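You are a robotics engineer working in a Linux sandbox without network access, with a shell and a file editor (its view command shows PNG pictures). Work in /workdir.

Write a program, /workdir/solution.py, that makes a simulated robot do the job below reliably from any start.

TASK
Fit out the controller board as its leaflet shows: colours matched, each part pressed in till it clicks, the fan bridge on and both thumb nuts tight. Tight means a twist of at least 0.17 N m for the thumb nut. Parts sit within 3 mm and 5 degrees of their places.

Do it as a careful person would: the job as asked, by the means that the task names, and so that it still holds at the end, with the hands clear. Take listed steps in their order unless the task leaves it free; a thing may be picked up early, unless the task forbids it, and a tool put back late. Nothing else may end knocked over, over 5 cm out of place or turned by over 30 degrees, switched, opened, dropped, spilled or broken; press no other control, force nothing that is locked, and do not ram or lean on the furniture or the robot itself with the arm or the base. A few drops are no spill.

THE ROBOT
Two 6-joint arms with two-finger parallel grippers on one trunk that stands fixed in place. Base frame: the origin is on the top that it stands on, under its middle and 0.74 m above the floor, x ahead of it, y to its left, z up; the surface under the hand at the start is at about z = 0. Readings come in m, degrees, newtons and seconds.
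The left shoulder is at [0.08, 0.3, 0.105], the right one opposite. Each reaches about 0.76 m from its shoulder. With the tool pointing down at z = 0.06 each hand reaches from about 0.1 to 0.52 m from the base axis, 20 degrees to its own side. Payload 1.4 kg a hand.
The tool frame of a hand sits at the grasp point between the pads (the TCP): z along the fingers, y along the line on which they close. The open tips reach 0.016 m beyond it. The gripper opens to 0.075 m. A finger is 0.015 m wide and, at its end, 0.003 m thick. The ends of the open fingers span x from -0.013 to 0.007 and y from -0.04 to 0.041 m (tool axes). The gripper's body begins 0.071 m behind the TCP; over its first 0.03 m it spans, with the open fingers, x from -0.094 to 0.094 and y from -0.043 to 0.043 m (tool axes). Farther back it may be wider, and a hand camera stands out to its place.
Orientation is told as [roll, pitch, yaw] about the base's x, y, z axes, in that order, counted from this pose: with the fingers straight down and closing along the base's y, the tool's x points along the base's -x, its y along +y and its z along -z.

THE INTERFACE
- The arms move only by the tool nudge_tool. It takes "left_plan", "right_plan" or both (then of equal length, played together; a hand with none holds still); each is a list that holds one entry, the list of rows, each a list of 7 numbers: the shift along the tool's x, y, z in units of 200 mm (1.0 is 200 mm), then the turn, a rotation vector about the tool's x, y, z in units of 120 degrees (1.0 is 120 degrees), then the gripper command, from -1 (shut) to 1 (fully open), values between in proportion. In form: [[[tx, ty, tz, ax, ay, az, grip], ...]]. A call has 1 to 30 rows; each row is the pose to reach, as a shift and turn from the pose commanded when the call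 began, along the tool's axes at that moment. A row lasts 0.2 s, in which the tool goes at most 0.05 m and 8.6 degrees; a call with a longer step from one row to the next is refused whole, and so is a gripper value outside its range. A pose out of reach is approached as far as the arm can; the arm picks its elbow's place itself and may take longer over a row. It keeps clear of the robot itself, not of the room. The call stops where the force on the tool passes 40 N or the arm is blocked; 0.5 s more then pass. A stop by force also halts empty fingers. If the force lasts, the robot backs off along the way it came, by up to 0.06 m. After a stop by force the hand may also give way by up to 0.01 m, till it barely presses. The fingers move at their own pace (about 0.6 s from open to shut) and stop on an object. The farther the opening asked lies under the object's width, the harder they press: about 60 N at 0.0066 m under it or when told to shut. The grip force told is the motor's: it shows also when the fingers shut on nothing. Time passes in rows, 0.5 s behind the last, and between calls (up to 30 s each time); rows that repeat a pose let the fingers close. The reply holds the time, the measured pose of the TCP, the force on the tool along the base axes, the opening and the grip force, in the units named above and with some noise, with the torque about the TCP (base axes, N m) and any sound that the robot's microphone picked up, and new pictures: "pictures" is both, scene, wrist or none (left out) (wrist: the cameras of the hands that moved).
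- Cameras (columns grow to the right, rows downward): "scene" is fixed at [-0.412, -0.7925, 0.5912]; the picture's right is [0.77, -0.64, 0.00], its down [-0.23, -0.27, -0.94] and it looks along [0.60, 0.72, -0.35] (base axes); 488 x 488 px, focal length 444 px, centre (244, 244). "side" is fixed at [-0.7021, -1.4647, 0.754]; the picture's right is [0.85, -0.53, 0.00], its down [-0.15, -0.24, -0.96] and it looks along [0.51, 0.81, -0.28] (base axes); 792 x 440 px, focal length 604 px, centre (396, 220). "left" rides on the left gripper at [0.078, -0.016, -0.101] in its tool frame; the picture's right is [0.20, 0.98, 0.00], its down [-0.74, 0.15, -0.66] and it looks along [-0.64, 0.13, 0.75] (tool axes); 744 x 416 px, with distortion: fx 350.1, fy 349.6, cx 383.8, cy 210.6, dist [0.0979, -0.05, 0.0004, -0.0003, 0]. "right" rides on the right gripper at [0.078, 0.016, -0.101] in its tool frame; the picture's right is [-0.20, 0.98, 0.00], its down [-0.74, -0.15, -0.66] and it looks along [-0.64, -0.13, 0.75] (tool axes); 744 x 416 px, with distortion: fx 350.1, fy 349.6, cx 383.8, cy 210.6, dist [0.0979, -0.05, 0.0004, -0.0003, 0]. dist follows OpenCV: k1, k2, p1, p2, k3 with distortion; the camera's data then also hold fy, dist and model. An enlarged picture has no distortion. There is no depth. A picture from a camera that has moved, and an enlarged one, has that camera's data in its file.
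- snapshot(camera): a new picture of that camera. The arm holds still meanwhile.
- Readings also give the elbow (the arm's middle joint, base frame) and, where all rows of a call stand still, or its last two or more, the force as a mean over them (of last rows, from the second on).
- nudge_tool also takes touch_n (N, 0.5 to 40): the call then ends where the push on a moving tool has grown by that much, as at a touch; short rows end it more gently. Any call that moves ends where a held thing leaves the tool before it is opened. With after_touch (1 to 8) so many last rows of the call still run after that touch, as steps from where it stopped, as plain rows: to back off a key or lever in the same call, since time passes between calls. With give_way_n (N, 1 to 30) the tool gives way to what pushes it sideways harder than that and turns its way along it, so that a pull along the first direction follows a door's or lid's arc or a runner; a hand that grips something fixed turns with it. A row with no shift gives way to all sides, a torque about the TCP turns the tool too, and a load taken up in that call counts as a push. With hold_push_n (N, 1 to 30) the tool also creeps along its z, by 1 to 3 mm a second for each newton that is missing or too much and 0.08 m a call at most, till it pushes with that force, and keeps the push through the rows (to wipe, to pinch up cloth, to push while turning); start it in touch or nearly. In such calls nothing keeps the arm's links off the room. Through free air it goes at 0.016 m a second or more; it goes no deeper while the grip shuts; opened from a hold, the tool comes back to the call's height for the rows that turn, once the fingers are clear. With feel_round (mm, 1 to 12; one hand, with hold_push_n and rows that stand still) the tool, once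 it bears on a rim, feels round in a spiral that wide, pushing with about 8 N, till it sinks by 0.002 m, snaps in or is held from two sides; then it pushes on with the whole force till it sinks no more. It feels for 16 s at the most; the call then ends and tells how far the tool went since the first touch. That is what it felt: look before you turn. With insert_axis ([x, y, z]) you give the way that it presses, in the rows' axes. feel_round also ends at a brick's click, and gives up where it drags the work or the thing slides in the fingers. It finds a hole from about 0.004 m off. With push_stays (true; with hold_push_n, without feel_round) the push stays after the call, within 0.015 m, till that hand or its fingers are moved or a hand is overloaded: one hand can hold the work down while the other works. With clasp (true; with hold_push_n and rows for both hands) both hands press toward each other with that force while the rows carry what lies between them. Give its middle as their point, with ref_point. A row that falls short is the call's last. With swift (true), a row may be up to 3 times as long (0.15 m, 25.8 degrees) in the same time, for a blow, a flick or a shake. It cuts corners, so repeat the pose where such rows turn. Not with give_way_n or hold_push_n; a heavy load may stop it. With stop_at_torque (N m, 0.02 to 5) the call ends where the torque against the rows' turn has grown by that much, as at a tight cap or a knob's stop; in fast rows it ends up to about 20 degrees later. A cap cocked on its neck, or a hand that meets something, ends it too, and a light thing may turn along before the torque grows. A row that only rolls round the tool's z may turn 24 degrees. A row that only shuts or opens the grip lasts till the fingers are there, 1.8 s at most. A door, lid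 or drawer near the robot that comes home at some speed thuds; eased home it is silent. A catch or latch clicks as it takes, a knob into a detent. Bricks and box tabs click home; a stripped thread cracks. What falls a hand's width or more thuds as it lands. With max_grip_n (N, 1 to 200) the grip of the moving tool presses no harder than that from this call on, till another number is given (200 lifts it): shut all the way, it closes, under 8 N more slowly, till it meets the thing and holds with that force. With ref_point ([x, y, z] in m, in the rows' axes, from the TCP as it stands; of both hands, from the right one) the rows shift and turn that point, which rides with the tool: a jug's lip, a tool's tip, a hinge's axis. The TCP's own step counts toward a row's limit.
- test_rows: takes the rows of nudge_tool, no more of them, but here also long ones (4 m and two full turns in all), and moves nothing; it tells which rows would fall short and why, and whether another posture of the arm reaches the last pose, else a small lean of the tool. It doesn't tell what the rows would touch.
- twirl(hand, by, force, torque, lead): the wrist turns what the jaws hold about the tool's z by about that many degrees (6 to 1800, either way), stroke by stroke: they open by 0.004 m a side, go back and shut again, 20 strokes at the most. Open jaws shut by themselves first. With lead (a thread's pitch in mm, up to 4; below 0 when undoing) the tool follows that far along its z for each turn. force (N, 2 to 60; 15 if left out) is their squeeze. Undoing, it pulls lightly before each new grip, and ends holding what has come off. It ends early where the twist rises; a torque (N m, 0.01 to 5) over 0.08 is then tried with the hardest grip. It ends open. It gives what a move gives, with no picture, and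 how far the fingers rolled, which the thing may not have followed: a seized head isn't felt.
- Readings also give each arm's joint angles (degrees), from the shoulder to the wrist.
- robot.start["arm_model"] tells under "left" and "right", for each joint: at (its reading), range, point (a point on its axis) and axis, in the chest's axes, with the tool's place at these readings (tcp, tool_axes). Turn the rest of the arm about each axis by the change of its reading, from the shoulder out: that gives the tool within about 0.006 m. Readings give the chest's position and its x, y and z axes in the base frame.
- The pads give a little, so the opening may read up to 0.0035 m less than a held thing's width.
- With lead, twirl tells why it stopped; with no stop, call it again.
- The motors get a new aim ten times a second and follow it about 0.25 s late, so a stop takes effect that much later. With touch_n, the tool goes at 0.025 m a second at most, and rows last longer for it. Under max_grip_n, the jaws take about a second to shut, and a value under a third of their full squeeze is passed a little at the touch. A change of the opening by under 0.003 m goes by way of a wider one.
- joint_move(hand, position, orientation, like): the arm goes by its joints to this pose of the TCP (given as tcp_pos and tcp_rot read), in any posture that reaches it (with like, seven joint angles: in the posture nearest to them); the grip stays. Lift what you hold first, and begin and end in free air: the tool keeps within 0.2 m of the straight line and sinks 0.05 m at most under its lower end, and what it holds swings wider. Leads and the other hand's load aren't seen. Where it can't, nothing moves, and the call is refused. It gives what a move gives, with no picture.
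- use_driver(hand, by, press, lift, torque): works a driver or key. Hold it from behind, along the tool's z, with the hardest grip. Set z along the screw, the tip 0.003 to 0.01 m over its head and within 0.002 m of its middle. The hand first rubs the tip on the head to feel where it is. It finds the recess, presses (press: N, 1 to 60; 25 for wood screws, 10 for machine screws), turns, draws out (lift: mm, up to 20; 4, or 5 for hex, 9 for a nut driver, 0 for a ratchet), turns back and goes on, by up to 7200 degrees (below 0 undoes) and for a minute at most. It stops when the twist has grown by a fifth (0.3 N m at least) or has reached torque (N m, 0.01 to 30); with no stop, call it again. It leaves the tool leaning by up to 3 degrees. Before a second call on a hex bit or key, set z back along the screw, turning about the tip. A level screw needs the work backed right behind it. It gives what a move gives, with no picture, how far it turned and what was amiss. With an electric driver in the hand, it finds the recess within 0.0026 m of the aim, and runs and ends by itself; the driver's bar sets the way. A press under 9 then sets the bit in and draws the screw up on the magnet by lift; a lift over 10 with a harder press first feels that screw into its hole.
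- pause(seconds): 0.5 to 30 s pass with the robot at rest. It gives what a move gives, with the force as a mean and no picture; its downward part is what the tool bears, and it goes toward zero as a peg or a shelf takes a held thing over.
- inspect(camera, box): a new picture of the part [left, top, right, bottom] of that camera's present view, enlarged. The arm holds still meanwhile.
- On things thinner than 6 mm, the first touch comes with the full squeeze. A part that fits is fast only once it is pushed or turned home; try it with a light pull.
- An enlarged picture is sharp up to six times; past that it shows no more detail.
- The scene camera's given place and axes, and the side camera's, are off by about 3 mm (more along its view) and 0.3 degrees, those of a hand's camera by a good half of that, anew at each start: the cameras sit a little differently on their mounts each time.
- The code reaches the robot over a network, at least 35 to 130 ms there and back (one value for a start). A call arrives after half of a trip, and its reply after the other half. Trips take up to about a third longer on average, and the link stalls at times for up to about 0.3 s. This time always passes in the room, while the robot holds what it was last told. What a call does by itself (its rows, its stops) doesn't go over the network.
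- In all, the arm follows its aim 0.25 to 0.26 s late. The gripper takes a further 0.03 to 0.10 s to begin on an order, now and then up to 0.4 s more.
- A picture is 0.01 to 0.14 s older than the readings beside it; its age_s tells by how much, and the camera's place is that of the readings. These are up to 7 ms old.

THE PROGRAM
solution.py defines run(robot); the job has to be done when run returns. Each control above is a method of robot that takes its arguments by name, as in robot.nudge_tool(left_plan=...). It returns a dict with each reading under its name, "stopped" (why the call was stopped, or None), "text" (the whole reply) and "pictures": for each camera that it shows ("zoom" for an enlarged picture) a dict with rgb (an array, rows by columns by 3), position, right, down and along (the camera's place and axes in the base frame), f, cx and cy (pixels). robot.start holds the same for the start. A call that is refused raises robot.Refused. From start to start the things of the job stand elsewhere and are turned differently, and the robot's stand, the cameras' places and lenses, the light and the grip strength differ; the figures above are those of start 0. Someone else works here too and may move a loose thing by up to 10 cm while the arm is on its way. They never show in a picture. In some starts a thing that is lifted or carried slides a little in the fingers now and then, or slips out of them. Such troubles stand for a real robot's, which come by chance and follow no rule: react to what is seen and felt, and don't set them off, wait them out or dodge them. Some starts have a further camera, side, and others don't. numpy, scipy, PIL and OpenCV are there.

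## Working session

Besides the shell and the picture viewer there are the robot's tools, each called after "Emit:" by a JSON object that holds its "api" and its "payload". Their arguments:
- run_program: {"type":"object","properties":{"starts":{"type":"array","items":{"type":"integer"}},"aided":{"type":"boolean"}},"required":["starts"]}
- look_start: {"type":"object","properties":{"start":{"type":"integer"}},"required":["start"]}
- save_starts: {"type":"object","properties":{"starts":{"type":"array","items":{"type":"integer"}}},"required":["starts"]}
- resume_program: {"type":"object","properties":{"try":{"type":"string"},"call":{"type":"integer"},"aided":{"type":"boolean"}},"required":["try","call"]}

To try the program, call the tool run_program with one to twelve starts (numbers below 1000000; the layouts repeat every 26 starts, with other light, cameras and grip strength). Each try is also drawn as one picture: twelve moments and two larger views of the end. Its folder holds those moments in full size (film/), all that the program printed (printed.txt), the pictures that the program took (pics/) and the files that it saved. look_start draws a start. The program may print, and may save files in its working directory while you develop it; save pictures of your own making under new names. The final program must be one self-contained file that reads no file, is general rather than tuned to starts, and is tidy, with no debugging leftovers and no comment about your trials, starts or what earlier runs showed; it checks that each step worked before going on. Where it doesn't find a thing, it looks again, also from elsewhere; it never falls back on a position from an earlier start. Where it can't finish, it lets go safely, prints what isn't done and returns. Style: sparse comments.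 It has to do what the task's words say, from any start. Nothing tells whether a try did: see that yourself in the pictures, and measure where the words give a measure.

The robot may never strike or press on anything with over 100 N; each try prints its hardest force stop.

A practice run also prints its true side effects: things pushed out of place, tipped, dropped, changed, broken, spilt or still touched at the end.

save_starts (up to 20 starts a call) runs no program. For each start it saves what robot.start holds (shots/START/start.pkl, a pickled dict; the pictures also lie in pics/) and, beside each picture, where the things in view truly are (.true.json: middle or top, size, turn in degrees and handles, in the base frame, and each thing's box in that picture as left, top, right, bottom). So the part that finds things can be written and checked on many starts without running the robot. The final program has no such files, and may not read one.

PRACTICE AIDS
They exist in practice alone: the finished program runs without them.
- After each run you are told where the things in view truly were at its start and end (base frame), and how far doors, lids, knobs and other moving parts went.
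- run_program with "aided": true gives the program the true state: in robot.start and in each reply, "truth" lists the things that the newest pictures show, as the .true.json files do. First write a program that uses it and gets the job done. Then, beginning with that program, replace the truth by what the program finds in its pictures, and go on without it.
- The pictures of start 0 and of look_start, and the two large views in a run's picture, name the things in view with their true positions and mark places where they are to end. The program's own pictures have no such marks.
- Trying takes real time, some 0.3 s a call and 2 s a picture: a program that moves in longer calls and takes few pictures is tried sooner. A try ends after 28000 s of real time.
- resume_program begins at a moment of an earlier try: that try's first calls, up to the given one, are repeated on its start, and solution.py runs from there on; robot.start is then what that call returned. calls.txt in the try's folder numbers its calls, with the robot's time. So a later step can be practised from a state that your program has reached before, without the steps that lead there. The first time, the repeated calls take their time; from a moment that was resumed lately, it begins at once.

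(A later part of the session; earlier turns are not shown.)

```bash
cd /workdir && cat src/c_track.py src/d_kin.py src/e_arm.py
```

```text
# ---------------------------------------------------------------- pictures and edge tracking

TONE_AXES = np.array([[0.707, -0.707, 0], [0.408, 0.408, -0.816], [0.2, 0.2, 0.2]], np.float32).T


def tone(rgb):
    """Two log-chroma values and a weakened log-brightness."""
    return np.log(np.asarray(rgb, np.float32) + 12) @ TONE_AXES


TONES, STREAKS, SPREADS = np.split(np.float32(list(PALETTE.values())), [3, 5], axis=1)
STREAK_LENGTHS = np.linalg.norm(STREAKS, axis=1)
WOOD_RGB = np.array([190, 160, 115])


def camera_frame(picture):
    axes = np.array([picture["right"], picture["down"], picture["along"]]).T
    return frame(nearest_rotation(axes), picture["position"])


class View:
    """A colour-balanced picture with its lens and its camera's pose in the room."""

    def __init__(self, picture, pose, gains, gripper=()):
        self.image = picture["rgb"].astype(np.float32) * np.float32(gains)
        self.size = np.array(self.image.shape[1::-1])
        self.focal = np.array([picture["f"], picture.get("fy", picture["f"])])
        self.centre = np.array([picture["cx"], picture["cy"]]) - 0.5
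        self.lens = np.array(picture.get("dist", np.zeros(5)), float)
        self.pose = pose
        self.open = ~self.covered(gripper, 4)

    def covered(self, bodies, stride):
        """Where the bodies show, a little generously, at every so many pixels."""
        counts = self.size[::-1] // stride + 1
        pixels = np.indices(counts).reshape(2, -1).T[:, ::-1] * float(stride)
        hits = np.isfinite(cast(bodies, self.pose[:3, 3], self.rays(pixels))[0])
        return ndimage.binary_dilation(hits.reshape(counts), iterations=2)

    def _bend(self, flat):
        k1, k2, p1, p2, _ = self.lens
        x, y = flat[..., 0], flat[..., 1]
        r2 = np.minimum(x * x + y * y, 2.0)
        radial = flat * (k1 * r2 + k2 * r2 * r2)[..., None]
        return radial + np.stack([2 * p1 * x * y + p2 * (r2 + 2 * x * x), p1 * (r2 + 2 * y * y) + 2 * p2 * x * y], -1)

    def project(self, points):
        local = apply(inv(self.pose), points)
        flat = local[..., :2] / np.maximum(local[..., 2:], 1e-3)
        return (flat + self._bend(flat)) * self.focal + self.centre

    def rays(self, pixels):
        bent = flat = (pixels - self.centre) / self.focal
        for _ in range(4 if self.lens.any() else 0):
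            flat = bent - self._bend(flat)
        return unit(np.concatenate([flat, np.ones_like(flat[..., :1])], -1)) @ self.pose[:3, :3].T

    def inside(self, pixels, margin=3):
        return ((pixels > margin) & (pixels < self.size - 1 - margin)).all(-1)

    def sees(self, pixels):
        cells = np.clip(pixels / 4 + 0.5, 0, self.size // 4).astype(int)
        return self.inside(pixels) & self.open[cells[..., 1], cells[..., 0]]

    def sample(self, pixels):
        return cv2.remap(self.image, np.float32(pixels), None, cv2.INTER_LINEAR, borderMode=cv2.BORDER_REPLICATE)

    def pixel_size(self, point):
        return np.linalg.norm(point - self.pose[:3, 3]) / self.focal[0]


def strangeness(tones, colours):
    """The squared distance of the tones from the palette's colours, in units of their spread."""
    x, y, light = np.moveaxis(tones - TONES[colours], -1, 0)
    cosine, sine = np.moveaxis(STREAKS[colours], -1, 0) / STREAK_LENGTHS[colours]
    return (((x * cosine + y * sine) / STREAK_LENGTHS[colours]) ** 2
            + ((x * sine - y * cosine) / SPREADS[colours, 0]) ** 2 + (light / SPREADS[colours, 1]) ** 2)


def likeness(tones, colours):
    return (1 + strangeness(tones, colours) / 20) ** -2


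class Outline:
    """The edges of a body that a view should show, with the colours on their two sides."""

    def __init__(self, view, shape, pose, others):
        self.view = view
        rows, turn, eye = shape.trace, pose[:3, :3], view.pose[:3, 3]
        sight = unit(rows[:, :3] - apply(inv(pose), eye))
        n1, n2 = rows[:, 6:9], rows[:, 9:12]
        front1, front2 = (n1 * sight).sum(1) < 0, (n2 * sight).sum(1) < 0
        rim = front1 != front2
        keep = rim | (front1 & ((n1 * n2).sum(1) < 0.8))
        keep &= view.inside(view.project(apply(pose, rows[:, :3])))
        keep &= np.abs((rows[:, 3:6] * sight).sum(1)) < 0.97
        rows, sight, n1, n2, rim = rows[keep], sight[keep], n1[keep], n2[keep], rim[keep]
        outward = unit(cross(rows[:, 3:6], sight))
        outward *= np.sign((outward * (n1 + n2)).sum(1) + 1e-9)[:, None]
        sharp = apply(pose, rows[:, :3])
        pixels = view.project(sharp)
        tangent = unit(view.project(sharp + rows[:, 3:6] @ turn.T * 1e-4) - pixels)
        normals = np.c_[tangent[:, 1], -tangent[:, 0]]
        normals *= np.sign(((view.project(sharp + outward @ turn.T * 1e-4) - pixels) * normals).sum(1))[:, None]
        aside = np.clip(0.5 * MM / view.pixel_size(apply(pose, shape.centre)), 1.2, 3.0)
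        rays = view.rays(np.vstack([pixels, pixels - aside * normals, pixels + aside * normals]))
        reach, colour, face, _ = (np.split(a, 3) for a in cast([(shape, pose)] + others, eye, rays))
        depth = np.linalg.norm(sharp - eye, axis=1)
        stepped_back = np.minimum(reach[2], 9) > depth + 3 * MM
        shaded = ((face[1] * face[2]).sum(1) < 0.8) | stepped_back
        keep = (reach[0] > depth - 0.4 * MM) & (np.abs(reach[1] - depth) < 4 * MM) & (reach[2] > depth - 4 * MM)
        keep &= (colour[1] != colour[2]) | shaded
        rounded = rows[:, :3] + rows[:, 12:13] * (np.where(rim[:, None], outward, unit(n1 + n2)) - n1 - n2)
        self.points, self.normals = rounded[keep], normals[keep]
        self.inner, self.outer = colour[1][keep], colour[2][keep]

    def search(self, pose, span):
        """Looks across each edge for its place; gives the pixels found and their weights."""
        view, count = self.view, len(self.points)
        if not count:
            return np.zeros((0, 2)), np.zeros(0)
        world = apply(pose, self.points)
        span = max(span / view.pixel_size(world.mean(0)), 2.0)
        stride = max(span / 12, 0.75)
        half = int(np.ceil(span / stride))
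        offsets = np.arange(-half - 3, half + 4) * stride
        pixels = view.project(world)
        colours = view.sample(pixels[:, None] + offsets[:, None] * self.normals[:, None])
        tones = tone(colours)
        change = (tones[:, 1:-5] + tones[:, 2:-4] - tones[:, 4:-2] - tones[:, 5:-1]) / 2
        expected = TONES[self.inner] - TONES[self.outer]
        same = (self.inner == self.outer)[:, None]
        contrast = np.where(same, np.abs(change[..., 2]), (change * unit(expected)[:, None]).sum(2))
        contrast = np.clip(contrast / np.where(same, 0.35, 0.1 + 0.5 * np.linalg.norm(expected, axis=1)[:, None]), 0, 1.5)
        match = ((0.1 + 0.9 * likeness(tones[:, :-6], self.inner[:, None]))
                 * (0.4 + 0.6 * likeness(tones[:, 6:], self.outer[:, None])))
        score = contrast * match
        best = (score * np.exp(-0.7 * (offsets[3:-3] / span) ** 2)).argmax(1)
        rows = np.arange(count)[:, None]
        window = colours[rows, best[:, None] + np.arange(7)]
        slope = (np.diff(window, axis=1) * unit(window[:, 5] - window[:, 1])[:, None]).sum(2)
        slope = np.maximum(slope - 0.3 * slope.max(1, keepdims=True), 0) ** 2 + 1e-9
        found = offsets[best + 3] + stride * (slope @ (np.arange(6) - 2.5)) / slope.sum(1)
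        weights = np.minimum(score[rows[:, 0], best], 1.0) * view.inside(pixels)
        return pixels + found[:, None] * self.normals, np.where(weights > 0.08, weights, 0)

    def errors(self, pose, pixels):
        """The distances to the pixels found, in metres, and how a step of the pose changes them."""
        view = self.view
        world = apply(pose, self.points)
        local = apply(inv(view.pose), world)
        scale = local[:, 2] / view.focal[0]
        errors = ((pixels - view.project(world)) * self.normals).sum(1) * scale
        push = np.c_[self.normals, -(self.normals * local[:, :2]).sum(1) / local[:, 2]] @ view.pose[:3, :3].T
        return errors, np.c_[push, cross(world - pose[:3, 3], push)], scale


class Fit:
    """A body's pose, drawn from a guess onto the edges in the views."""

    def __init__(self, views, shape, guess, doubt, others=(), spans=(4, 2, 1, 0.6), axes=np.eye(6), start=None):
        self.pose, self.quality, self.count = guess if start is None else start, 0.0, 0
        prior = axes @ np.diag(1 / np.square(doubt)) @ axes.T
        self.information = np.zeros((6, 6))
        traced_at = None
        for span in np.array(spans) * MM:
            if traced_at is None or np.abs(step_between(traced_at, self.pose) * [1, 1, 1, .03, .03, .03]).max() > MM:
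                outlines = [Outline(view, shape, self.pose, list(others)) for view in views]
                outlines, traced_at = [o for o in outlines if len(o.points)], self.pose
            if not outlines:
                return
            found = [o.search(self.pose, span) for o in outlines]
            strength = np.concatenate([weights for _, weights in found])
            for softness in (0.6, 0.3, 0.2):
                errors, slopes, scale = map(np.concatenate, zip(*(
                    o.errors(self.pose, pixels) for o, (pixels, _) in zip(outlines, found))))
                noise = 0.1 * MM + 0.5 * scale
                agreement = 1 / (1 + (errors / np.maximum(softness * span, noise)) ** 2) ** 2
                weights = strength * agreement / (3 * np.maximum(0.1 * span, noise)) ** 2
                self.information = slopes.T @ (slopes * weights[:, None])
                pull = slopes.T @ (weights * errors) - prior @ step_between(guess, self.pose)
                self.pose = stepped(self.pose, np.linalg.solve(self.information + prior, pull))
            marked = np.concatenate([o.inner != o.outer for o in outlines])
            close = (strength > 0.15) & (np.abs(errors) < 0.25 * MM + scale)
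            self.count = int(close.sum())
            self.quality = (close * np.where(marked, 1, 0.2)).sum() / (np.where(marked, 1, 0.2).sum() + 3)
            self.outlines, self.found = outlines, found


# ---------------------------------------------------------------- arm kinematics

SHOULDER = np.array([0.02, 0.105])
UPPER_ARM = 0.264
FOREARM = np.array([0.245, 0.06])
WRIST_LINK = 0.074
WRIST_TO_TCP = np.array([0.044, 0.0, 0.1663])
HAND_AT_ZERO = np.array([[0.0, 0, 1], [0, 1, 0], [-1, 0, 0]])
JOINT_RANGE = np.array([[-140, -88, 2, -88, 2, -118], [140, 118, 175, 88, 178, 118]]) * DEG
UNFOLDED = np.array([-5, 90, 85, 90]) * DEG
JOINT_STIFFNESS = np.array([80.0, 80, 80, 10, 10, 10])


def spin(axis, angles):
    """Rotation matrices about a coordinate axis."""
    i, j = (axis + 1) % 3, (axis + 2) % 3
    turn = np.zeros(np.shape(angles) + (3, 3))
    turn[..., axis, axis] = 1
    turn[..., i, i] = turn[..., j, j] = np.cos(angles)
    turn[..., j, i] = np.sin(angles)
    turn[..., i, j] = -turn[..., j, i]
    return turn


def links(joints):
    """Points on the six joint axes, the axes, and the tool's pose."""
    q1, q2, q3, q4, q5, q6 = np.moveaxis(joints, -1, 0)
    turret = spin(2, q1)
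    upper = turret @ spin(1, q2)
    fore = upper @ spin(1, q3 - np.pi / 2)
    pitch = fore @ spin(1, q4)
    swing = pitch @ spin(2, np.pi / 2 - q5)
    hand = swing @ spin(0, q6) @ HAND_AT_ZERO
    shoulder = turret @ [SHOULDER[0], 0, SHOULDER[1]]
    elbow = shoulder + upper[..., 2] * UPPER_ARM
    knuckle = elbow + fore @ [FOREARM[0], 0, FOREARM[1]]
    wrist = knuckle + pitch[..., 0] * WRIST_LINK
    pose = np.zeros(hand.shape[:-2] + (4, 4))
    pose[..., :3, :3], pose[..., :3, 3], pose[..., 3, 3] = hand, wrist + hand @ WRIST_TO_TCP, 1
    points = np.stack([0 * shoulder, shoulder, elbow, knuckle, wrist, wrist], -2)
    axes = np.stack([turret[..., 2], upper[..., 1], fore[..., 1], pitch[..., 1], -swing[..., 2], swing[..., 0]], -2)
    return points, axes, pose


def forward(joints):
    return links(joints)[2]


def jacobian(joints):
    points, axes, pose = links(joints)
    return np.hstack([cross(axes, pose[:3, 3] - points), axes]).T


def inverse(poses, least_bend=0.0):
    """Elbow-up joint angles of tool poses; beyond reach, the arm points that way with its least bend."""
    hand = poses[..., :3, :3]
    wrist = poses[..., :3, 3] - hand @ WRIST_TO_TCP
    q1 = np.arctan2(wrist[..., 1], wrist[..., 0])
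    hand = spin(2, -q1) @ hand
    swing = -np.arcsin(np.clip(hand[..., 1, 2], -1, 1))
    pitch = np.arctan2(-hand[..., 2, 2], hand[..., 0, 2])
    rolled = spin(2, swing) @ spin(1, -pitch) @ hand
    out = np.hypot(wrist[..., 0], wrist[..., 1]) - WRIST_LINK * np.cos(pitch) - SHOULDER[0]
    up = wrist[..., 2] + WRIST_LINK * np.sin(pitch) - SHOULDER[1]
    fore = np.hypot(*FOREARM)
    bend = np.arccos(np.clip((out ** 2 + up ** 2 - UPPER_ARM ** 2 - fore ** 2) / (2 * UPPER_ARM * fore), -1, np.cos(least_bend)))
    q2 = np.arctan2(out, up) - np.arctan2(fore * np.sin(bend), UPPER_ARM + fore * np.cos(bend))
    q3 = bend + np.arctan2(FOREARM[1], FOREARM[0])
    return np.stack([q1, q2, q3, pitch - q2 - q3 + np.pi / 2, swing + np.pi / 2,
                     np.arctan2(rolled[..., 2, 1], rolled[..., 1, 1])], -1)


# ---------------------------------------------------------------- one arm and its camera

WIDE_OPEN = 0.075
JOINT_PLAY = np.array([0.3, 0.65, -0.6, 0.35, 0.35, 0.35]) * DEG
JOINT_SAG = np.array([0, 0.08, 0.15, 0.05, 0, 0]) * DEG
SHAKE = (3, -2.5, 2, -1.6, 1.3, -1, 0.6, 0)
Pop = namedtuple("Pop", "spot with_click")


class Halted(Exception):
    """A move ended early."""


class Shot:
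    """A picture with what is needed to place it again after a new calibration."""

    def __init__(self, arm, picture):
        self.arm, self.picture, self.joints, self.gap = arm, picture, arm.joints, arm.gap
        self.mount = inv(arm.reading) @ camera_frame(picture)

    def tool(self):
        return self.arm.pose_at(self.joints)

    def camera(self):
        return self.tool() @ shifted(self.mount, self.arm.mount_error)

    def view(self):
        return View(self.picture, self.camera(), self.arm.gains, self.gripper())

    def gripper(self, gap=None):
        tool, half = self.tool(), (gap or self.gap) / 2
        return [(FINGERS[side], tool @ frame(place=Y * side * half)) for side in FINGERS] + [(PALM, tool)]


class Arm:
    """Joint angles are as the motors read them; poses are true ones, as far as calibrated."""

    def __init__(self, robot, side):
        self.robot, self.side, self.sign = robot, side, 1 if side == "left" else -1
        self.foot = frame(place=(0.06, 0.3 * self.sign, 0))
        self.stand, self.offsets, self.hand = self.foot, np.zeros(6), np.eye(4)
        self.mount_error, self.gains = np.zeros(3), np.ones(3)
        self.opening, self.clicks, self.pops = WIDE_OPEN, 0, []
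        self.read(robot.start)
        self.first_shot = Shot(self, robot.start["pictures"][side])
        self.aim, self.adrift = self.joints, True

    def read(self, reply):
        turn = Rotation.from_euler("xyz", reply[f"{self.side}_tcp_rot"], degrees=True).as_matrix()
        self.reading = frame(turn @ DOWN, reply[f"{self.side}_tcp_pos"])
        self.joints = inverse(inv(self.foot) @ self.reading)
        self.gap = reply[f"{self.side}_finger_gap"]
        self.twist = reply[f"{self.side}_wrist_torque"][2]
        self.reply = reply

    def call(self, control, **arguments):
        """Uses a control of the robot; counts clicks, and notes where a catch is heard to let go."""
        try:
            reply = getattr(self.robot, control)(**arguments)
        except self.robot.Refused as refusal:
            raise Halted(str(refusal)) from refusal
        if f"{self.side}_tcp_pos" in reply:
            self.read(reply)
        self.clicks += "snap" in reply["text"]
        if "pop" in reply["text"]:
            self.pops.append(Pop(apply(self.pose, 0.015 * Z), "snap" in reply["text"]))
            dev("  POP", "snap" in reply["text"])  #dev
        return reply

    def posture(self, degrees):
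        """Joint angles given for the right arm, mirrored for the left."""
        joints = np.array(degrees, float)
        return (joints if self.sign < 0 else joints * [-1, 1, 1, 1, -1, -1] + [0, 0, 0, 0, 180, 0]) * DEG

    def pose_at(self, joints):
        return self.stand @ forward(joints + self.offsets) @ self.hand

    def joints_for(self, poses, least_bend=0.0):
        return inverse(inv(self.stand) @ poses @ inv(self.hand), least_bend) - self.offsets

    @property
    def pose(self):
        return self.pose_at(self.joints)

    def anchor(self):
        """Makes the commanded pose known again by commanding the present one."""
        if self.adrift:
            self.aim = np.clip(self.joints, JOINT_RANGE[0] + DEG / 2, JOINT_RANGE[1] - DEG / 2)
            pose = self.foot @ forward(self.aim)
            angles = Rotation.from_matrix(pose[:3, :3] @ DOWN).as_euler("xyz", degrees=True)
            with contextlib.suppress(Halted):
                self.call("joint_move", hand=self.side, position=pose[:3, 3].tolist(), orientation=angles.tolist(),
                          like=list(self.reply[f"{self.side}_joint angles"]))
                self.adrift = False

    def rows(self, path):
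        """The rows of one call through these joint angles, from the present aim."""
        rows, turn = [], np.zeros(3)
        for step in inv(forward(self.aim)) @ forward(np.array(path)):
            turn = min((rotvec(step) - laps * 2 * np.pi * unit(rotvec(step)) for laps in (0, 1)),
                       key=lambda choice: np.linalg.norm(choice - turn))
            rows.append([*step[:3, 3] / 0.2, *turn / (120 * DEG), 2 * self.opening / WIDE_OPEN - 1])
        return np.array(rows)

    def allows(self, stations):
        """False if the robot finds that the way through these joint angles brings it too near itself."""
        if self.adrift or abs(self.gap - self.opening) > 0.002:
            self.grip(self.opening)
        path = np.array(stations)[np.unique(np.linspace(0, len(stations) - 1, 30).astype(int))]
        with contextlib.suppress(Halted):
            verdict = self.call("test_rows", **{f"{self.side}_plan": [self.rows(path).tolist()]})["text"]
            dev("   ", verdict[:200])  #dev
            return "would meet" not in verdict
        return True

    def divide(self, stations, pace):
        """Joint angles for each row through the stations, at most pace apart."""
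        path, last = [], self.aim
        for station in np.clip(np.reshape(stations, (-1, 6)), JOINT_RANGE[0] + DEG / 2, JOINT_RANGE[1] - DEG / 2):
            poses = forward(np.linspace(last, station, 7))
            steps = np.array([step_between(a, b) for a, b in zip(poses, poses[1:])])
            share = max(np.linalg.norm(steps[:, :3], axis=1).max() / pace,
                        np.linalg.norm(steps[:, 3:], axis=1).max() / (8 * DEG))
            path += list(np.linspace(last, station, int(6 * share) + 2)[1:])
            last = station
        return path

    def play(self, stations, pace=0.04, **options):
        """Moves through the joint angles."""
        self.anchor()
        path = self.divide(stations, pace)
        while path:
            turns = np.abs(np.array(path[:30]) - self.aim).sum(1)
            count = max(1, int(np.cumprod(turns < 170 * DEG).sum()))
            plan = {f"{self.side}_plan": [self.rows(path[:count]).tolist()]}
            self.call("nudge_tool", pictures="none", **plan, **options)
            self.aim, path = path[count - 1], path[count:]
            if self.reply["stopped"] or "out of reach" in self.reply["text"]:
                self.adrift = True
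                raise Halted(self.reply["stopped"] or "out of reach")

    def line(self, start, end):
        """Joint angles along a straight line of the tool."""
        change = step_between(start, end)
        count = int(np.linalg.norm(change[:3]) / 0.01) + 1
        return list(self.joints_for(np.array([stepped(start, change * k / count) for k in range(1, count + 1)]), 10 * DEG))

    def settling(self, joints, strength=1.0):
        """A dying shake that takes the joints' friction out of where the arm comes to rest."""
        return [joints - JOINT_SAG + JOINT_PLAY * swing * strength for swing in SHAKE]

    def home_in(self, lead, joints):
        """Moves through the lead to the joint angles, and shakes again while the tool rests off its mark."""
        aim = joints
        for _ in range(3):
            self.play(lead + self.settling(aim, 0.75))
            miss = (self.pose - self.pose_at(joints))[:3, 3]
            if not 1.3 * MM < np.linalg.norm(miss * [0.6, 0.6, 1]) < 6 * MM:
                break
            lead, aim = [], aim - (self.joints - joints) / 2
        return miss

    def pushing(self, joints, force):
        """The aim that makes the tool at these joint angles push with this force."""
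        return joints + jacobian(joints + self.offsets)[:3].T @ force / JOINT_STIFFNESS

    def grip(self, opening):
        self.opening = opening
        self.play([self.joints if self.adrift else self.aim] * 3)

    def snapshot(self):
        return Shot(self, self.call("snapshot", camera=self.side)["pictures"][self.side])

    def zoom(self, point, radius):
        """An enlarged shot of the ball round the point."""
        whole = self.first_shot
        view = View(whole.picture, self.pose @ shifted(whole.mount, self.mount_error), self.gains)
        half = view.size / 2 * np.clip(radius / view.pixel_size(point) / (view.size[1] / 2), 0.2, 0.9)
        middle = np.clip(view.project(point), half, view.size - half)
        corners = [int(value) for value in (*(middle - half), *(middle + half))]
        return Shot(self, self.call("inspect", camera=self.side, box=corners)["pictures"]["zoom"])
```

```bash
cd /workdir && cat src/f_find.py src/g_calib.py src/h_map.py
```

```text
# ---------------------------------------------------------------- recognising things

WOOD = COLOUR["wood"]
AROUND = len(PALETTE)
CROSS = cv2.getStructuringElement(cv2.MORPH_CROSS, (3, 3))
RESTING = (0.004, 0.004, 0.0007, 0.005, 0.005, 0.15)
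LEANING = (0.004, 0.004, 0.003, 0.15, 0.15, 0.15)
Match = namedtuple("Match", "kind pose middle evidence merit")


def level_grid(corner, cell, counts):
    steps = np.stack(np.meshgrid(*map(np.arange, counts), indexing="ij"), -1) * cell
    return corner + np.pad(steps, ((0, 0), (0, 0), (0, 1)))


def suitability(rgb):
    """How well each colour of the palette suits the pixels, beside the best one."""
    odds = (1 + strangeness(tone(rgb)[..., None, :], np.arange(len(PALETTE))) / 8) ** -5
    odds /= STREAK_LENGTHS * SPREADS[:, 0]
    return np.minimum(odds / (odds[..., :COLOUR["steel"]].max(-1, keepdims=True) + 0.01), 1)


def colour_shares(view, points):
    pixels = view.project(points)
    seen = view.sees(pixels)
    shares = np.zeros(seen.shape + (len(PALETTE),), np.float32)
    shares[seen] = suitability(view.sample(pixels)[seen])
    return shares, seen


def best_views(views, point, radius, count):
    """The views that show most of the disc round the point, the nearer and steeper first."""
    ring = point + radius * np.array([[x, y, 0] for x in (-1, 0, 1) for y in (-1, 0, 1)])
    shown = np.array([view.sees(view.project(ring)).mean() for view in views])
    nearness = np.array([1 / view.pixel_size(point) for view in views])
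    return [views[i] for i in np.argsort(-shown ** 3 * nearness)[:count] if shown[i] > 0.4]


class Patch:
    """A level square of the room as several views show it, for trying poses of a kind on."""

    def __init__(self, views, middle, kind, play, cell):
        self.kind, self.cell, self.middle = kind, cell, middle
        self.slide = int(play / cell) + 1
        self.half = int(kind.shape.radius * 1.3 / cell) + 6
        span = self.half + self.slide
        grid = level_grid(middle - np.array([span, span, 0]) * cell, cell, [2 * span + 1] * 2)
        self.eyes = [view.pose[:3, 3] for view in views]
        layers = []
        for view in views:
            shares, seen = colour_shares(view, grid)
            wood, own = shares[..., [WOOD]], shares[..., [kind.colour]]
            inside = 1.4 * shares + 0.3 * own * (1 - shares) - 0.5 * wood - 0.4
            layers.append(np.dstack([inside, 0.3 * wood - own]) * seen[..., None])
        window = (2 * self.slide + 1,) * 2
        self.windows = np.lib.stride_tricks.sliding_window_view(np.float32(layers), window, axis=(1, 2))

    def paint(self, pose, eye):
        """The colours that the kind would show and a margin round it; wood stands for no matter."""
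        shape = self.kind.shape
        world = apply(pose, shape.corners)
        flat = eye + (world - eye) * ((self.middle[2] - eye[2]) / (world[:, 2:] - eye[2]))
        places = np.int32((((flat - self.middle) / self.cell)[:, 1::-1] + self.half) * 16)
        outlines = np.split(places, np.cumsum([len(piece.corners) for piece in shape.pieces])[:-1])
        labels = np.full((2 * self.half + 1,) * 2, AROUND, np.uint8)
        for index in shape.back_to_front(apply(inv(pose), eye)):
            cv2.fillConvexPoly(labels, cv2.convexHull(outlines[index]), int(shape.colours[index]), shift=4)
        covered = np.uint8(labels < AROUND)
        labels[(cv2.dilate(covered, np.ones((7, 7))) == 0) | (cv2.erode(covered, CROSS) < covered)] = WOOD
        return labels

    def match(self, pose):
        """Slides the pose to where the evidence is greatest."""
        labels = np.array([self.paint(pose, eye) for eye in self.eyes])
        painted = labels[labels > 0]
        evidence = self.windows[(*np.nonzero(labels), painted)]
        sums = evidence.sum(0)
        best = np.unravel_index(sums.argmax(), sums.shape)
        evidence = evidence[(slice(None), *best)]
        merit = sum(part.sum() / (np.count_nonzero(part) + 0.1 * len(part) + 1)
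                    for part in (evidence[painted == AROUND], evidence[painted != AROUND]))
        moved = shifted(pose, np.r_[np.subtract(best, self.slide) * self.cell, 0])
        return Match(self.kind, moved, apply(moved, self.kind.shape.centre), sums.max(), merit)

    def matches(self, rests):
        """The matches of these resting poses in all turns, the best first."""
        shape, found = self.kind.shape, []
        step = np.clip(5 * self.cell / shape.radius, 2 * DEG, 15 * DEG)
        for rest in rests:
            for yaw in np.arange(0, 2 * np.pi / (self.kind.symmetry if upright(rest) else 1) - 1e-3, step):
                pose = frame(rot(Z * yaw)) @ rest
                found.append(self.match(shifted(pose, (self.middle - apply(pose, shape.centre)) * [1, 1, 0])))
        return sorted(found, key=lambda match: -match.evidence)


def balance(shots):
    """The channel gains that give the table's wood its usual colour."""
    grid = level_grid(np.array([0.05, -0.45, 0]), 0.005, (90, 180))
    colours = []
    for shot in shots:
        view = shot.view()
        pixels = view.project(grid)
        colours.append(view.sample(pixels)[view.sees(pixels)] / shot.arm.gains)
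    colours = np.vstack(colours)
    wood = np.median(colours, axis=0)
    for _ in range(3):
        distances = np.linalg.norm((tone(colours) - tone(wood))[:, :2], axis=1)
        wood = np.median(colours[distances < np.percentile(distances, 50)], axis=0)
    return WOOD_RGB / wood


def merged_shares(views, corner, cell, counts):
    """The colours on a level plane, averaged over the views."""
    grid = level_grid(corner, cell, counts)
    total, weight = 0, 1e-3
    for view in views:
        shares, seen = colour_shares(view, grid)
        total, weight = total + shares, weight + seen
    return total / weight[..., None], grid


def peaks(response, spacing, least, count):
    cells = np.argwhere((response == ndimage.maximum_filter(response, spacing)) & (response > least))
    return cells[np.argsort(-response[tuple(cells.T)])[:count]]


def fit_board(shot, guess, play):
    view = shot.view()
    if play:
        for reach, cell, turns in ((play, 0.004, range(-9, 10, 3)), (0.008, 0.002, range(-2, 3, 2))):
            patch = Patch([view], guess[:3, 3], BOARD, reach, cell)
            guess = max((patch.match(guess @ frame(rot(Z * turn * DEG))) for turn in turns), key=lambda match: match.evidence).pose
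    for _ in range(3):
        fit = Fit([view], BOARD.shape, guess, [0.01] * 3 + [0.06] * 3, shot.gripper(), spans=(6, 5, 4, 3, 2, 1.5, 1))
        guess = fit.pose
        if not 0.2 < fit.quality < 0.7:
            break
    return fit


def locate_board(shots):
    """The board's pose as the uncalibrated shots place it, or None."""
    views = [shot.view() for shot in shots]
    shares, grid = merged_shares(views, np.array([0.0, -0.7, PCB_TOP * MM]), 0.005, (130, 280))
    greens = ndimage.gaussian_filter(shares[..., [COLOUR["pcb"], COLOUR["green"]]].sum(2), 9)
    fits = []
    for cell in peaks(greens, 21, 0.15, 3):
        middle = grid[tuple(cell)]
        for view in best_views(views, middle, 0.08, 2):
            patch = Patch([view], middle, BOARD, 0.05, 0.004)
            guess = patch.matches([frame(place=Z * PCB_TOP * MM)])[0].pose
            fits.append(fit_board(shots[views.index(view)], guess, 0.01))
    fits = [fit for fit in fits if fit.quality > 0.3]
    return max(fits, key=lambda fit: fit.count).pose if fits else None


def spots(shares, grid, kind):
    """Where a small blob of the kind's colour stands out."""
    cell = grid[1, 0, 0] - grid[0, 0, 0]
    share = shares[..., kind.colour]
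    size = np.clip(0.3 * kind.shape.radius, 0.005, 0.012) / cell
    response = ndimage.gaussian_filter(share, size) - ndimage.gaussian_filter(share, 3 * size)
    return [grid[tuple(peak)] for peak in peaks(response, int(2.5 * size), 0.1, 60 if kind is NUT else 20)]


def ribbing(views, pose):
    """How strongly a heat sink's top is ribbed across its x."""
    steps = np.arange(-6, 6.1, 0.25)
    top = apply(pose, np.stack([*np.meshgrid(steps, steps, indexing="ij"), np.full((49, 49), 17)], -1) * MM)
    profiles = [tone(view.sample(view.project(top)))[..., 2].mean(1) for view in views]
    return sum(np.std(profile - ndimage.gaussian_filter1d(profile, 5)) for profile in profiles)


def above_table(kind, pose, view):
    """The pose, drawn toward the camera as far as it lies under the table's top."""
    sight = unit(view.pose[:3, 3] - pose[:3, 3])
    return shifted(pose, sight / max(sight[2], 0.5) * max(-apply(pose, kind.shape.corners)[:, 2].min(), 0))


def recognise(views, kind, spot, rests, others=(), former=None):
    """The kind's best match near the spot, its merit judged by colours and edges; None if nothing suits."""
    radius = kind.shape.radius
    views = best_views(views, spot, radius * 0.7, 3)
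    if not views:
        return None
    middle = np.r_[spot[:2], kind.shape.centre[2] * 1.3]
    cell = max(0.9 * views[0].pixel_size(middle), radius / 36)
    patch = Patch(views, middle, kind, max(0.006, radius * 0.5), cell)

    def refined(pose, doubt=RESTING):
        fit = Fit(views, kind.shape, pose, doubt, others, spans=np.array([3, 2, 1, 0.7]) * max(cell / MM, 1) ** 0.5)
        match, pose = patch.match(fit.pose), above_table(kind, fit.pose, views[0])
        merit = (match.merit + fit.quality) / 2 * (1 if upright(pose) else 0.85) * (0.8 if kind is NUT else 1)
        return match._replace(pose=pose, middle=apply(pose, kind.shape.centre), merit=merit)

    rivals = []
    for rest in rests:
        matches = patch.matches([rest])
        rivals += matches[:1]
        if not upright(rest):
            rivals.append(next(match for match in matches if np.linalg.norm(step_between(matches[0].pose, match.pose)[3:]) > 2.5))
    most = max(match.evidence for match in rivals)
    rivals = [refined(match.pose) for match in rivals if match.merit > 0.25 and match.evidence > 0.7 * most]
    if former is not None:
        rivals += filter(lambda match: match.evidence > 0.7 * most > 0, [refined(patch.match(former).pose)])
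    if not rivals:
        return None
    best = max(rivals, key=lambda match: match.merit * max(match.evidence, 0) ** 0.5)
    turned = [best.pose @ frame(rot(Z * k * np.pi / 2)) for k in range(4 // min(kind.symmetry, 4))]
    if upright(best.pose):
        pose = max(turned, key=lambda pose: ribbing(views, pose) if kind in HEAT_SINKS else patch.match(pose).evidence)
        best = best if pose is turned[0] else refined(pose)
    leaning = refined(best.pose, LEANING)
    return leaning if leaning.merit > best.merit + 0.06 else best


# ---------------------------------------------------------------- calibration on the board

POSE_UNITS = np.array([MM] * 3 + [DEG] * 3)
SHARED_DOUBT = np.array([100 * MM, 100 * MM, 20 * DEG, 5 * MM, DEG, DEG])
ARM_DOUBT = np.r_[np.array([3, 1, 1, 3, 1.5, 3]) * DEG, [MM] * 3]


def measure_mount(shot):
    """How far the camera sits from its given place, told by the fingers in its picture."""
    halves = [piece.placed(frame(place=Y * side * shot.gap / 2)) for side in FINGERS for piece in FINGERS[side].pieces]
    tool = shot.tool()
    fit = Fit([shot.view()], Shape(halves), tool, [0.003] * 3 + [0.002] * 3, spans=(4, 3, 2, 1, 0.7))
    return -apply(inv(tool), fit.pose[:3, 3]) if fit.quality > 0.2 else np.zeros(3)


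class Calibration:
    """Finds the arms' joint offsets and the board's pose from sightings of the board."""

    def __init__(self, arms, board):
        self.arms, self.sightings = arms, {}
        self.first = self.board = frame(rot(Z * yaw_of(board)), [*board[:2, 3], PCB_TOP * MM])
        self.doubt = np.r_[SHARED_DOUBT, ARM_DOUBT, ARM_DOUBT]
        self.values = np.zeros(len(self.doubt))

    def add(self, shot, fit):
        if fit.quality > 0.52 and fit.count > 150:
            wobble = lever(fit.pose[:3, 3] - shot.tool()[:3, 3]) * ([0.8] * 3 + [0.2] * 3) * POSE_UNITS
            spread = np.linalg.inv(fit.information + np.eye(6)) + wobble @ wobble.T
            self.sightings[shot] = inv(shot.camera()) @ fit.pose, np.linalg.inv(np.linalg.cholesky(spread))

    def count(self, arm):
        return sum(shot.arm is arm for shot in self.sightings)

    def _adopt(self, values):
        shared, *own = np.split(values * self.doubt, [6, 15])
        self.board = stepped(self.first, np.r_[shared[:2], 0, 0, 0, shared[2]])
        for arm, row in zip(self.arms, own):
            arm.stand = frame(rot(np.r_[shared[4:], 0]), Z * shared[3]) @ arm.foot
            arm.offsets, arm.hand = row[:6], frame(place=row[6:])

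    def _misfit(self, values):
        self._adopt(values)
        errors = np.array([weights @ step_between(self.board, shot.camera() @ seen)
                           for shot, (seen, weights) in self.sightings.items()])
        return np.r_[(errors / (1 + (errors ** 2).sum(1, keepdims=True) / 40) ** 0.25).ravel(), values]

    def solve(self):
        if self.sightings:
            self.values = least_squares(self._misfit, self.values, max_nfev=15).x
            self._adopt(self.values)

    def take(self, shots):
        """Adds what the shots show of the board; for an arm without a sighting, several wrist pitches are tried."""
        def shown(shot):
            view = shot.view()
            return view.sees(view.project(apply(self.board, BOARD.shape.centres))).mean()

        for shot in sorted(shots, key=shown, reverse=True):
            count = self.count(shot.arm)
            for nod in (0,) if count else (0, 4, -4, 8, -8):
                shot.arm.offsets[3] += nod * DEG
                if shown(shot) > 0.25 and self.count(shot.arm) == count:
                    self.add(shot, fit_board(shot, self.board, 0 if shot in self.sightings else 0.03 if count > 1 else 0.06))
                self._adopt(self.values)
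            if self.count(shot.arm) > count:
                self.solve()
        self.solve()


# ---------------------------------------------------------------- what stands on the table

CELL = 0.002
MAP_CORNER = np.array([-0.2, -0.86, 0.0])
MAP = level_grid(MAP_CORNER, CELL, (480, 860))


def map_cells(points):
    cells = np.clip(((points - MAP_CORNER)[..., :2] / CELL + 0.5).astype(int), 0, np.subtract(MAP.shape[:2], 1))
    return cells[..., 0], cells[..., 1]


def widened(heights, cells):
    return cv2.dilate(heights, cv2.getStructuringElement(cv2.MORPH_ELLIPSE, (2 * cells + 1,) * 2))


def clutter_heights(views, known):
    """How high the things that aren't known can be, carved out by the sight lines that end on bare wood."""
    bare = [(suitability(view.image[::2, ::2])[..., WOOD] > 0.6)[:view.size[1] // 2, :view.size[0] // 2]
            | view.covered(known, 2)[:view.size[1] // 2, :view.size[0] // 2] for view in views]
    heights = np.zeros(MAP.shape[:2], np.float32)
    solid = np.ones(heights.shape, bool)
    for level in np.arange(0.002, 0.1, 0.004):
        points = MAP[solid] + Z * level
        seen, free = np.zeros((2, len(points)))
        for view, mask in zip(views, bare):
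            pixels = view.project(points)
            shown = view.sees(pixels)
            columns, rows = (pixels[shown] / 2 + 0.5).astype(int).T
            seen += shown
            free[shown] += mask[rows, columns]
        solid[solid] = (free <= 0.3 * seen) & ((seen > 0) | (level < 0.03))
        heights[solid] = level + 0.002
    return cv2.morphologyEx(heights, cv2.MORPH_OPEN, CROSS)


def body_heights(bodies):
    heights = np.zeros(MAP.shape[:2], np.float32)
    for shape, pose in bodies:
        corners = apply(pose, shape.corners)
        area = tuple(slice(low, high + 1) for low, high in zip(map_cells(corners.min(0)), map_cells(corners.max(0))))
        above = corners.mean(0) + 30 * Z
        rays = unit(MAP[area] - above)
        tops = above[2] + cast([(shape, pose)], above, rays.reshape(-1, 3))[0].reshape(rays.shape[:2]) * rays[..., 2]
        heights[area] = np.maximum(heights[area], tops)
    return heights


def survey_parts(views, wanted, board, known, refuted=()):
    """The best matches for the wanted kinds, apart from each other, known bodies and places refuted twice."""
    shares, grid = merged_shares(views, MAP_CORNER + Z * 0.012, CELL, MAP.shape[:2])
    reach = np.hypot(MAP[..., 0] - 0.06, np.abs(MAP[..., 1]) - 0.3)
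    afar = (reach > 0.66) | (np.linalg.norm(MAP - board[:3, 3], axis=2) > 0.55) | (MAP[..., 0] < -0.09)
    shares[afar | (np.linalg.norm(MAP - MAST, axis=2) < 0.06) | (body_heights(known) > 0)] = 0
    places = [(kind, spot) for kind in KINDS if kind in wanted for spot in spots(shares, grid, kind)]
    left, chosen = list(wanted), []
    for least, rests in ((0.58, 1), (0.35, None)):
        matches = [recognise(views, kind, spot, kind.rests[:rests]) for kind, spot in places
                   if kind in left and apart(spot, chosen)]
        for match in sorted(filter(None, matches), key=lambda match: -match.merit):
            doubts = sum(kind is match.kind and not apart(place, [match]) for kind, place in refuted)
            if match.merit > least and match.kind in left and apart(match.middle, chosen) and doubts < 2:
                chosen.append(match)
                left.remove(match.kind)
    return chosen


def apart(spot, matches):
    return all(np.linalg.norm((spot - match.middle)[:2]) > min(0.015, 1.2 * match.kind.shape.radius) for match in matches)
```

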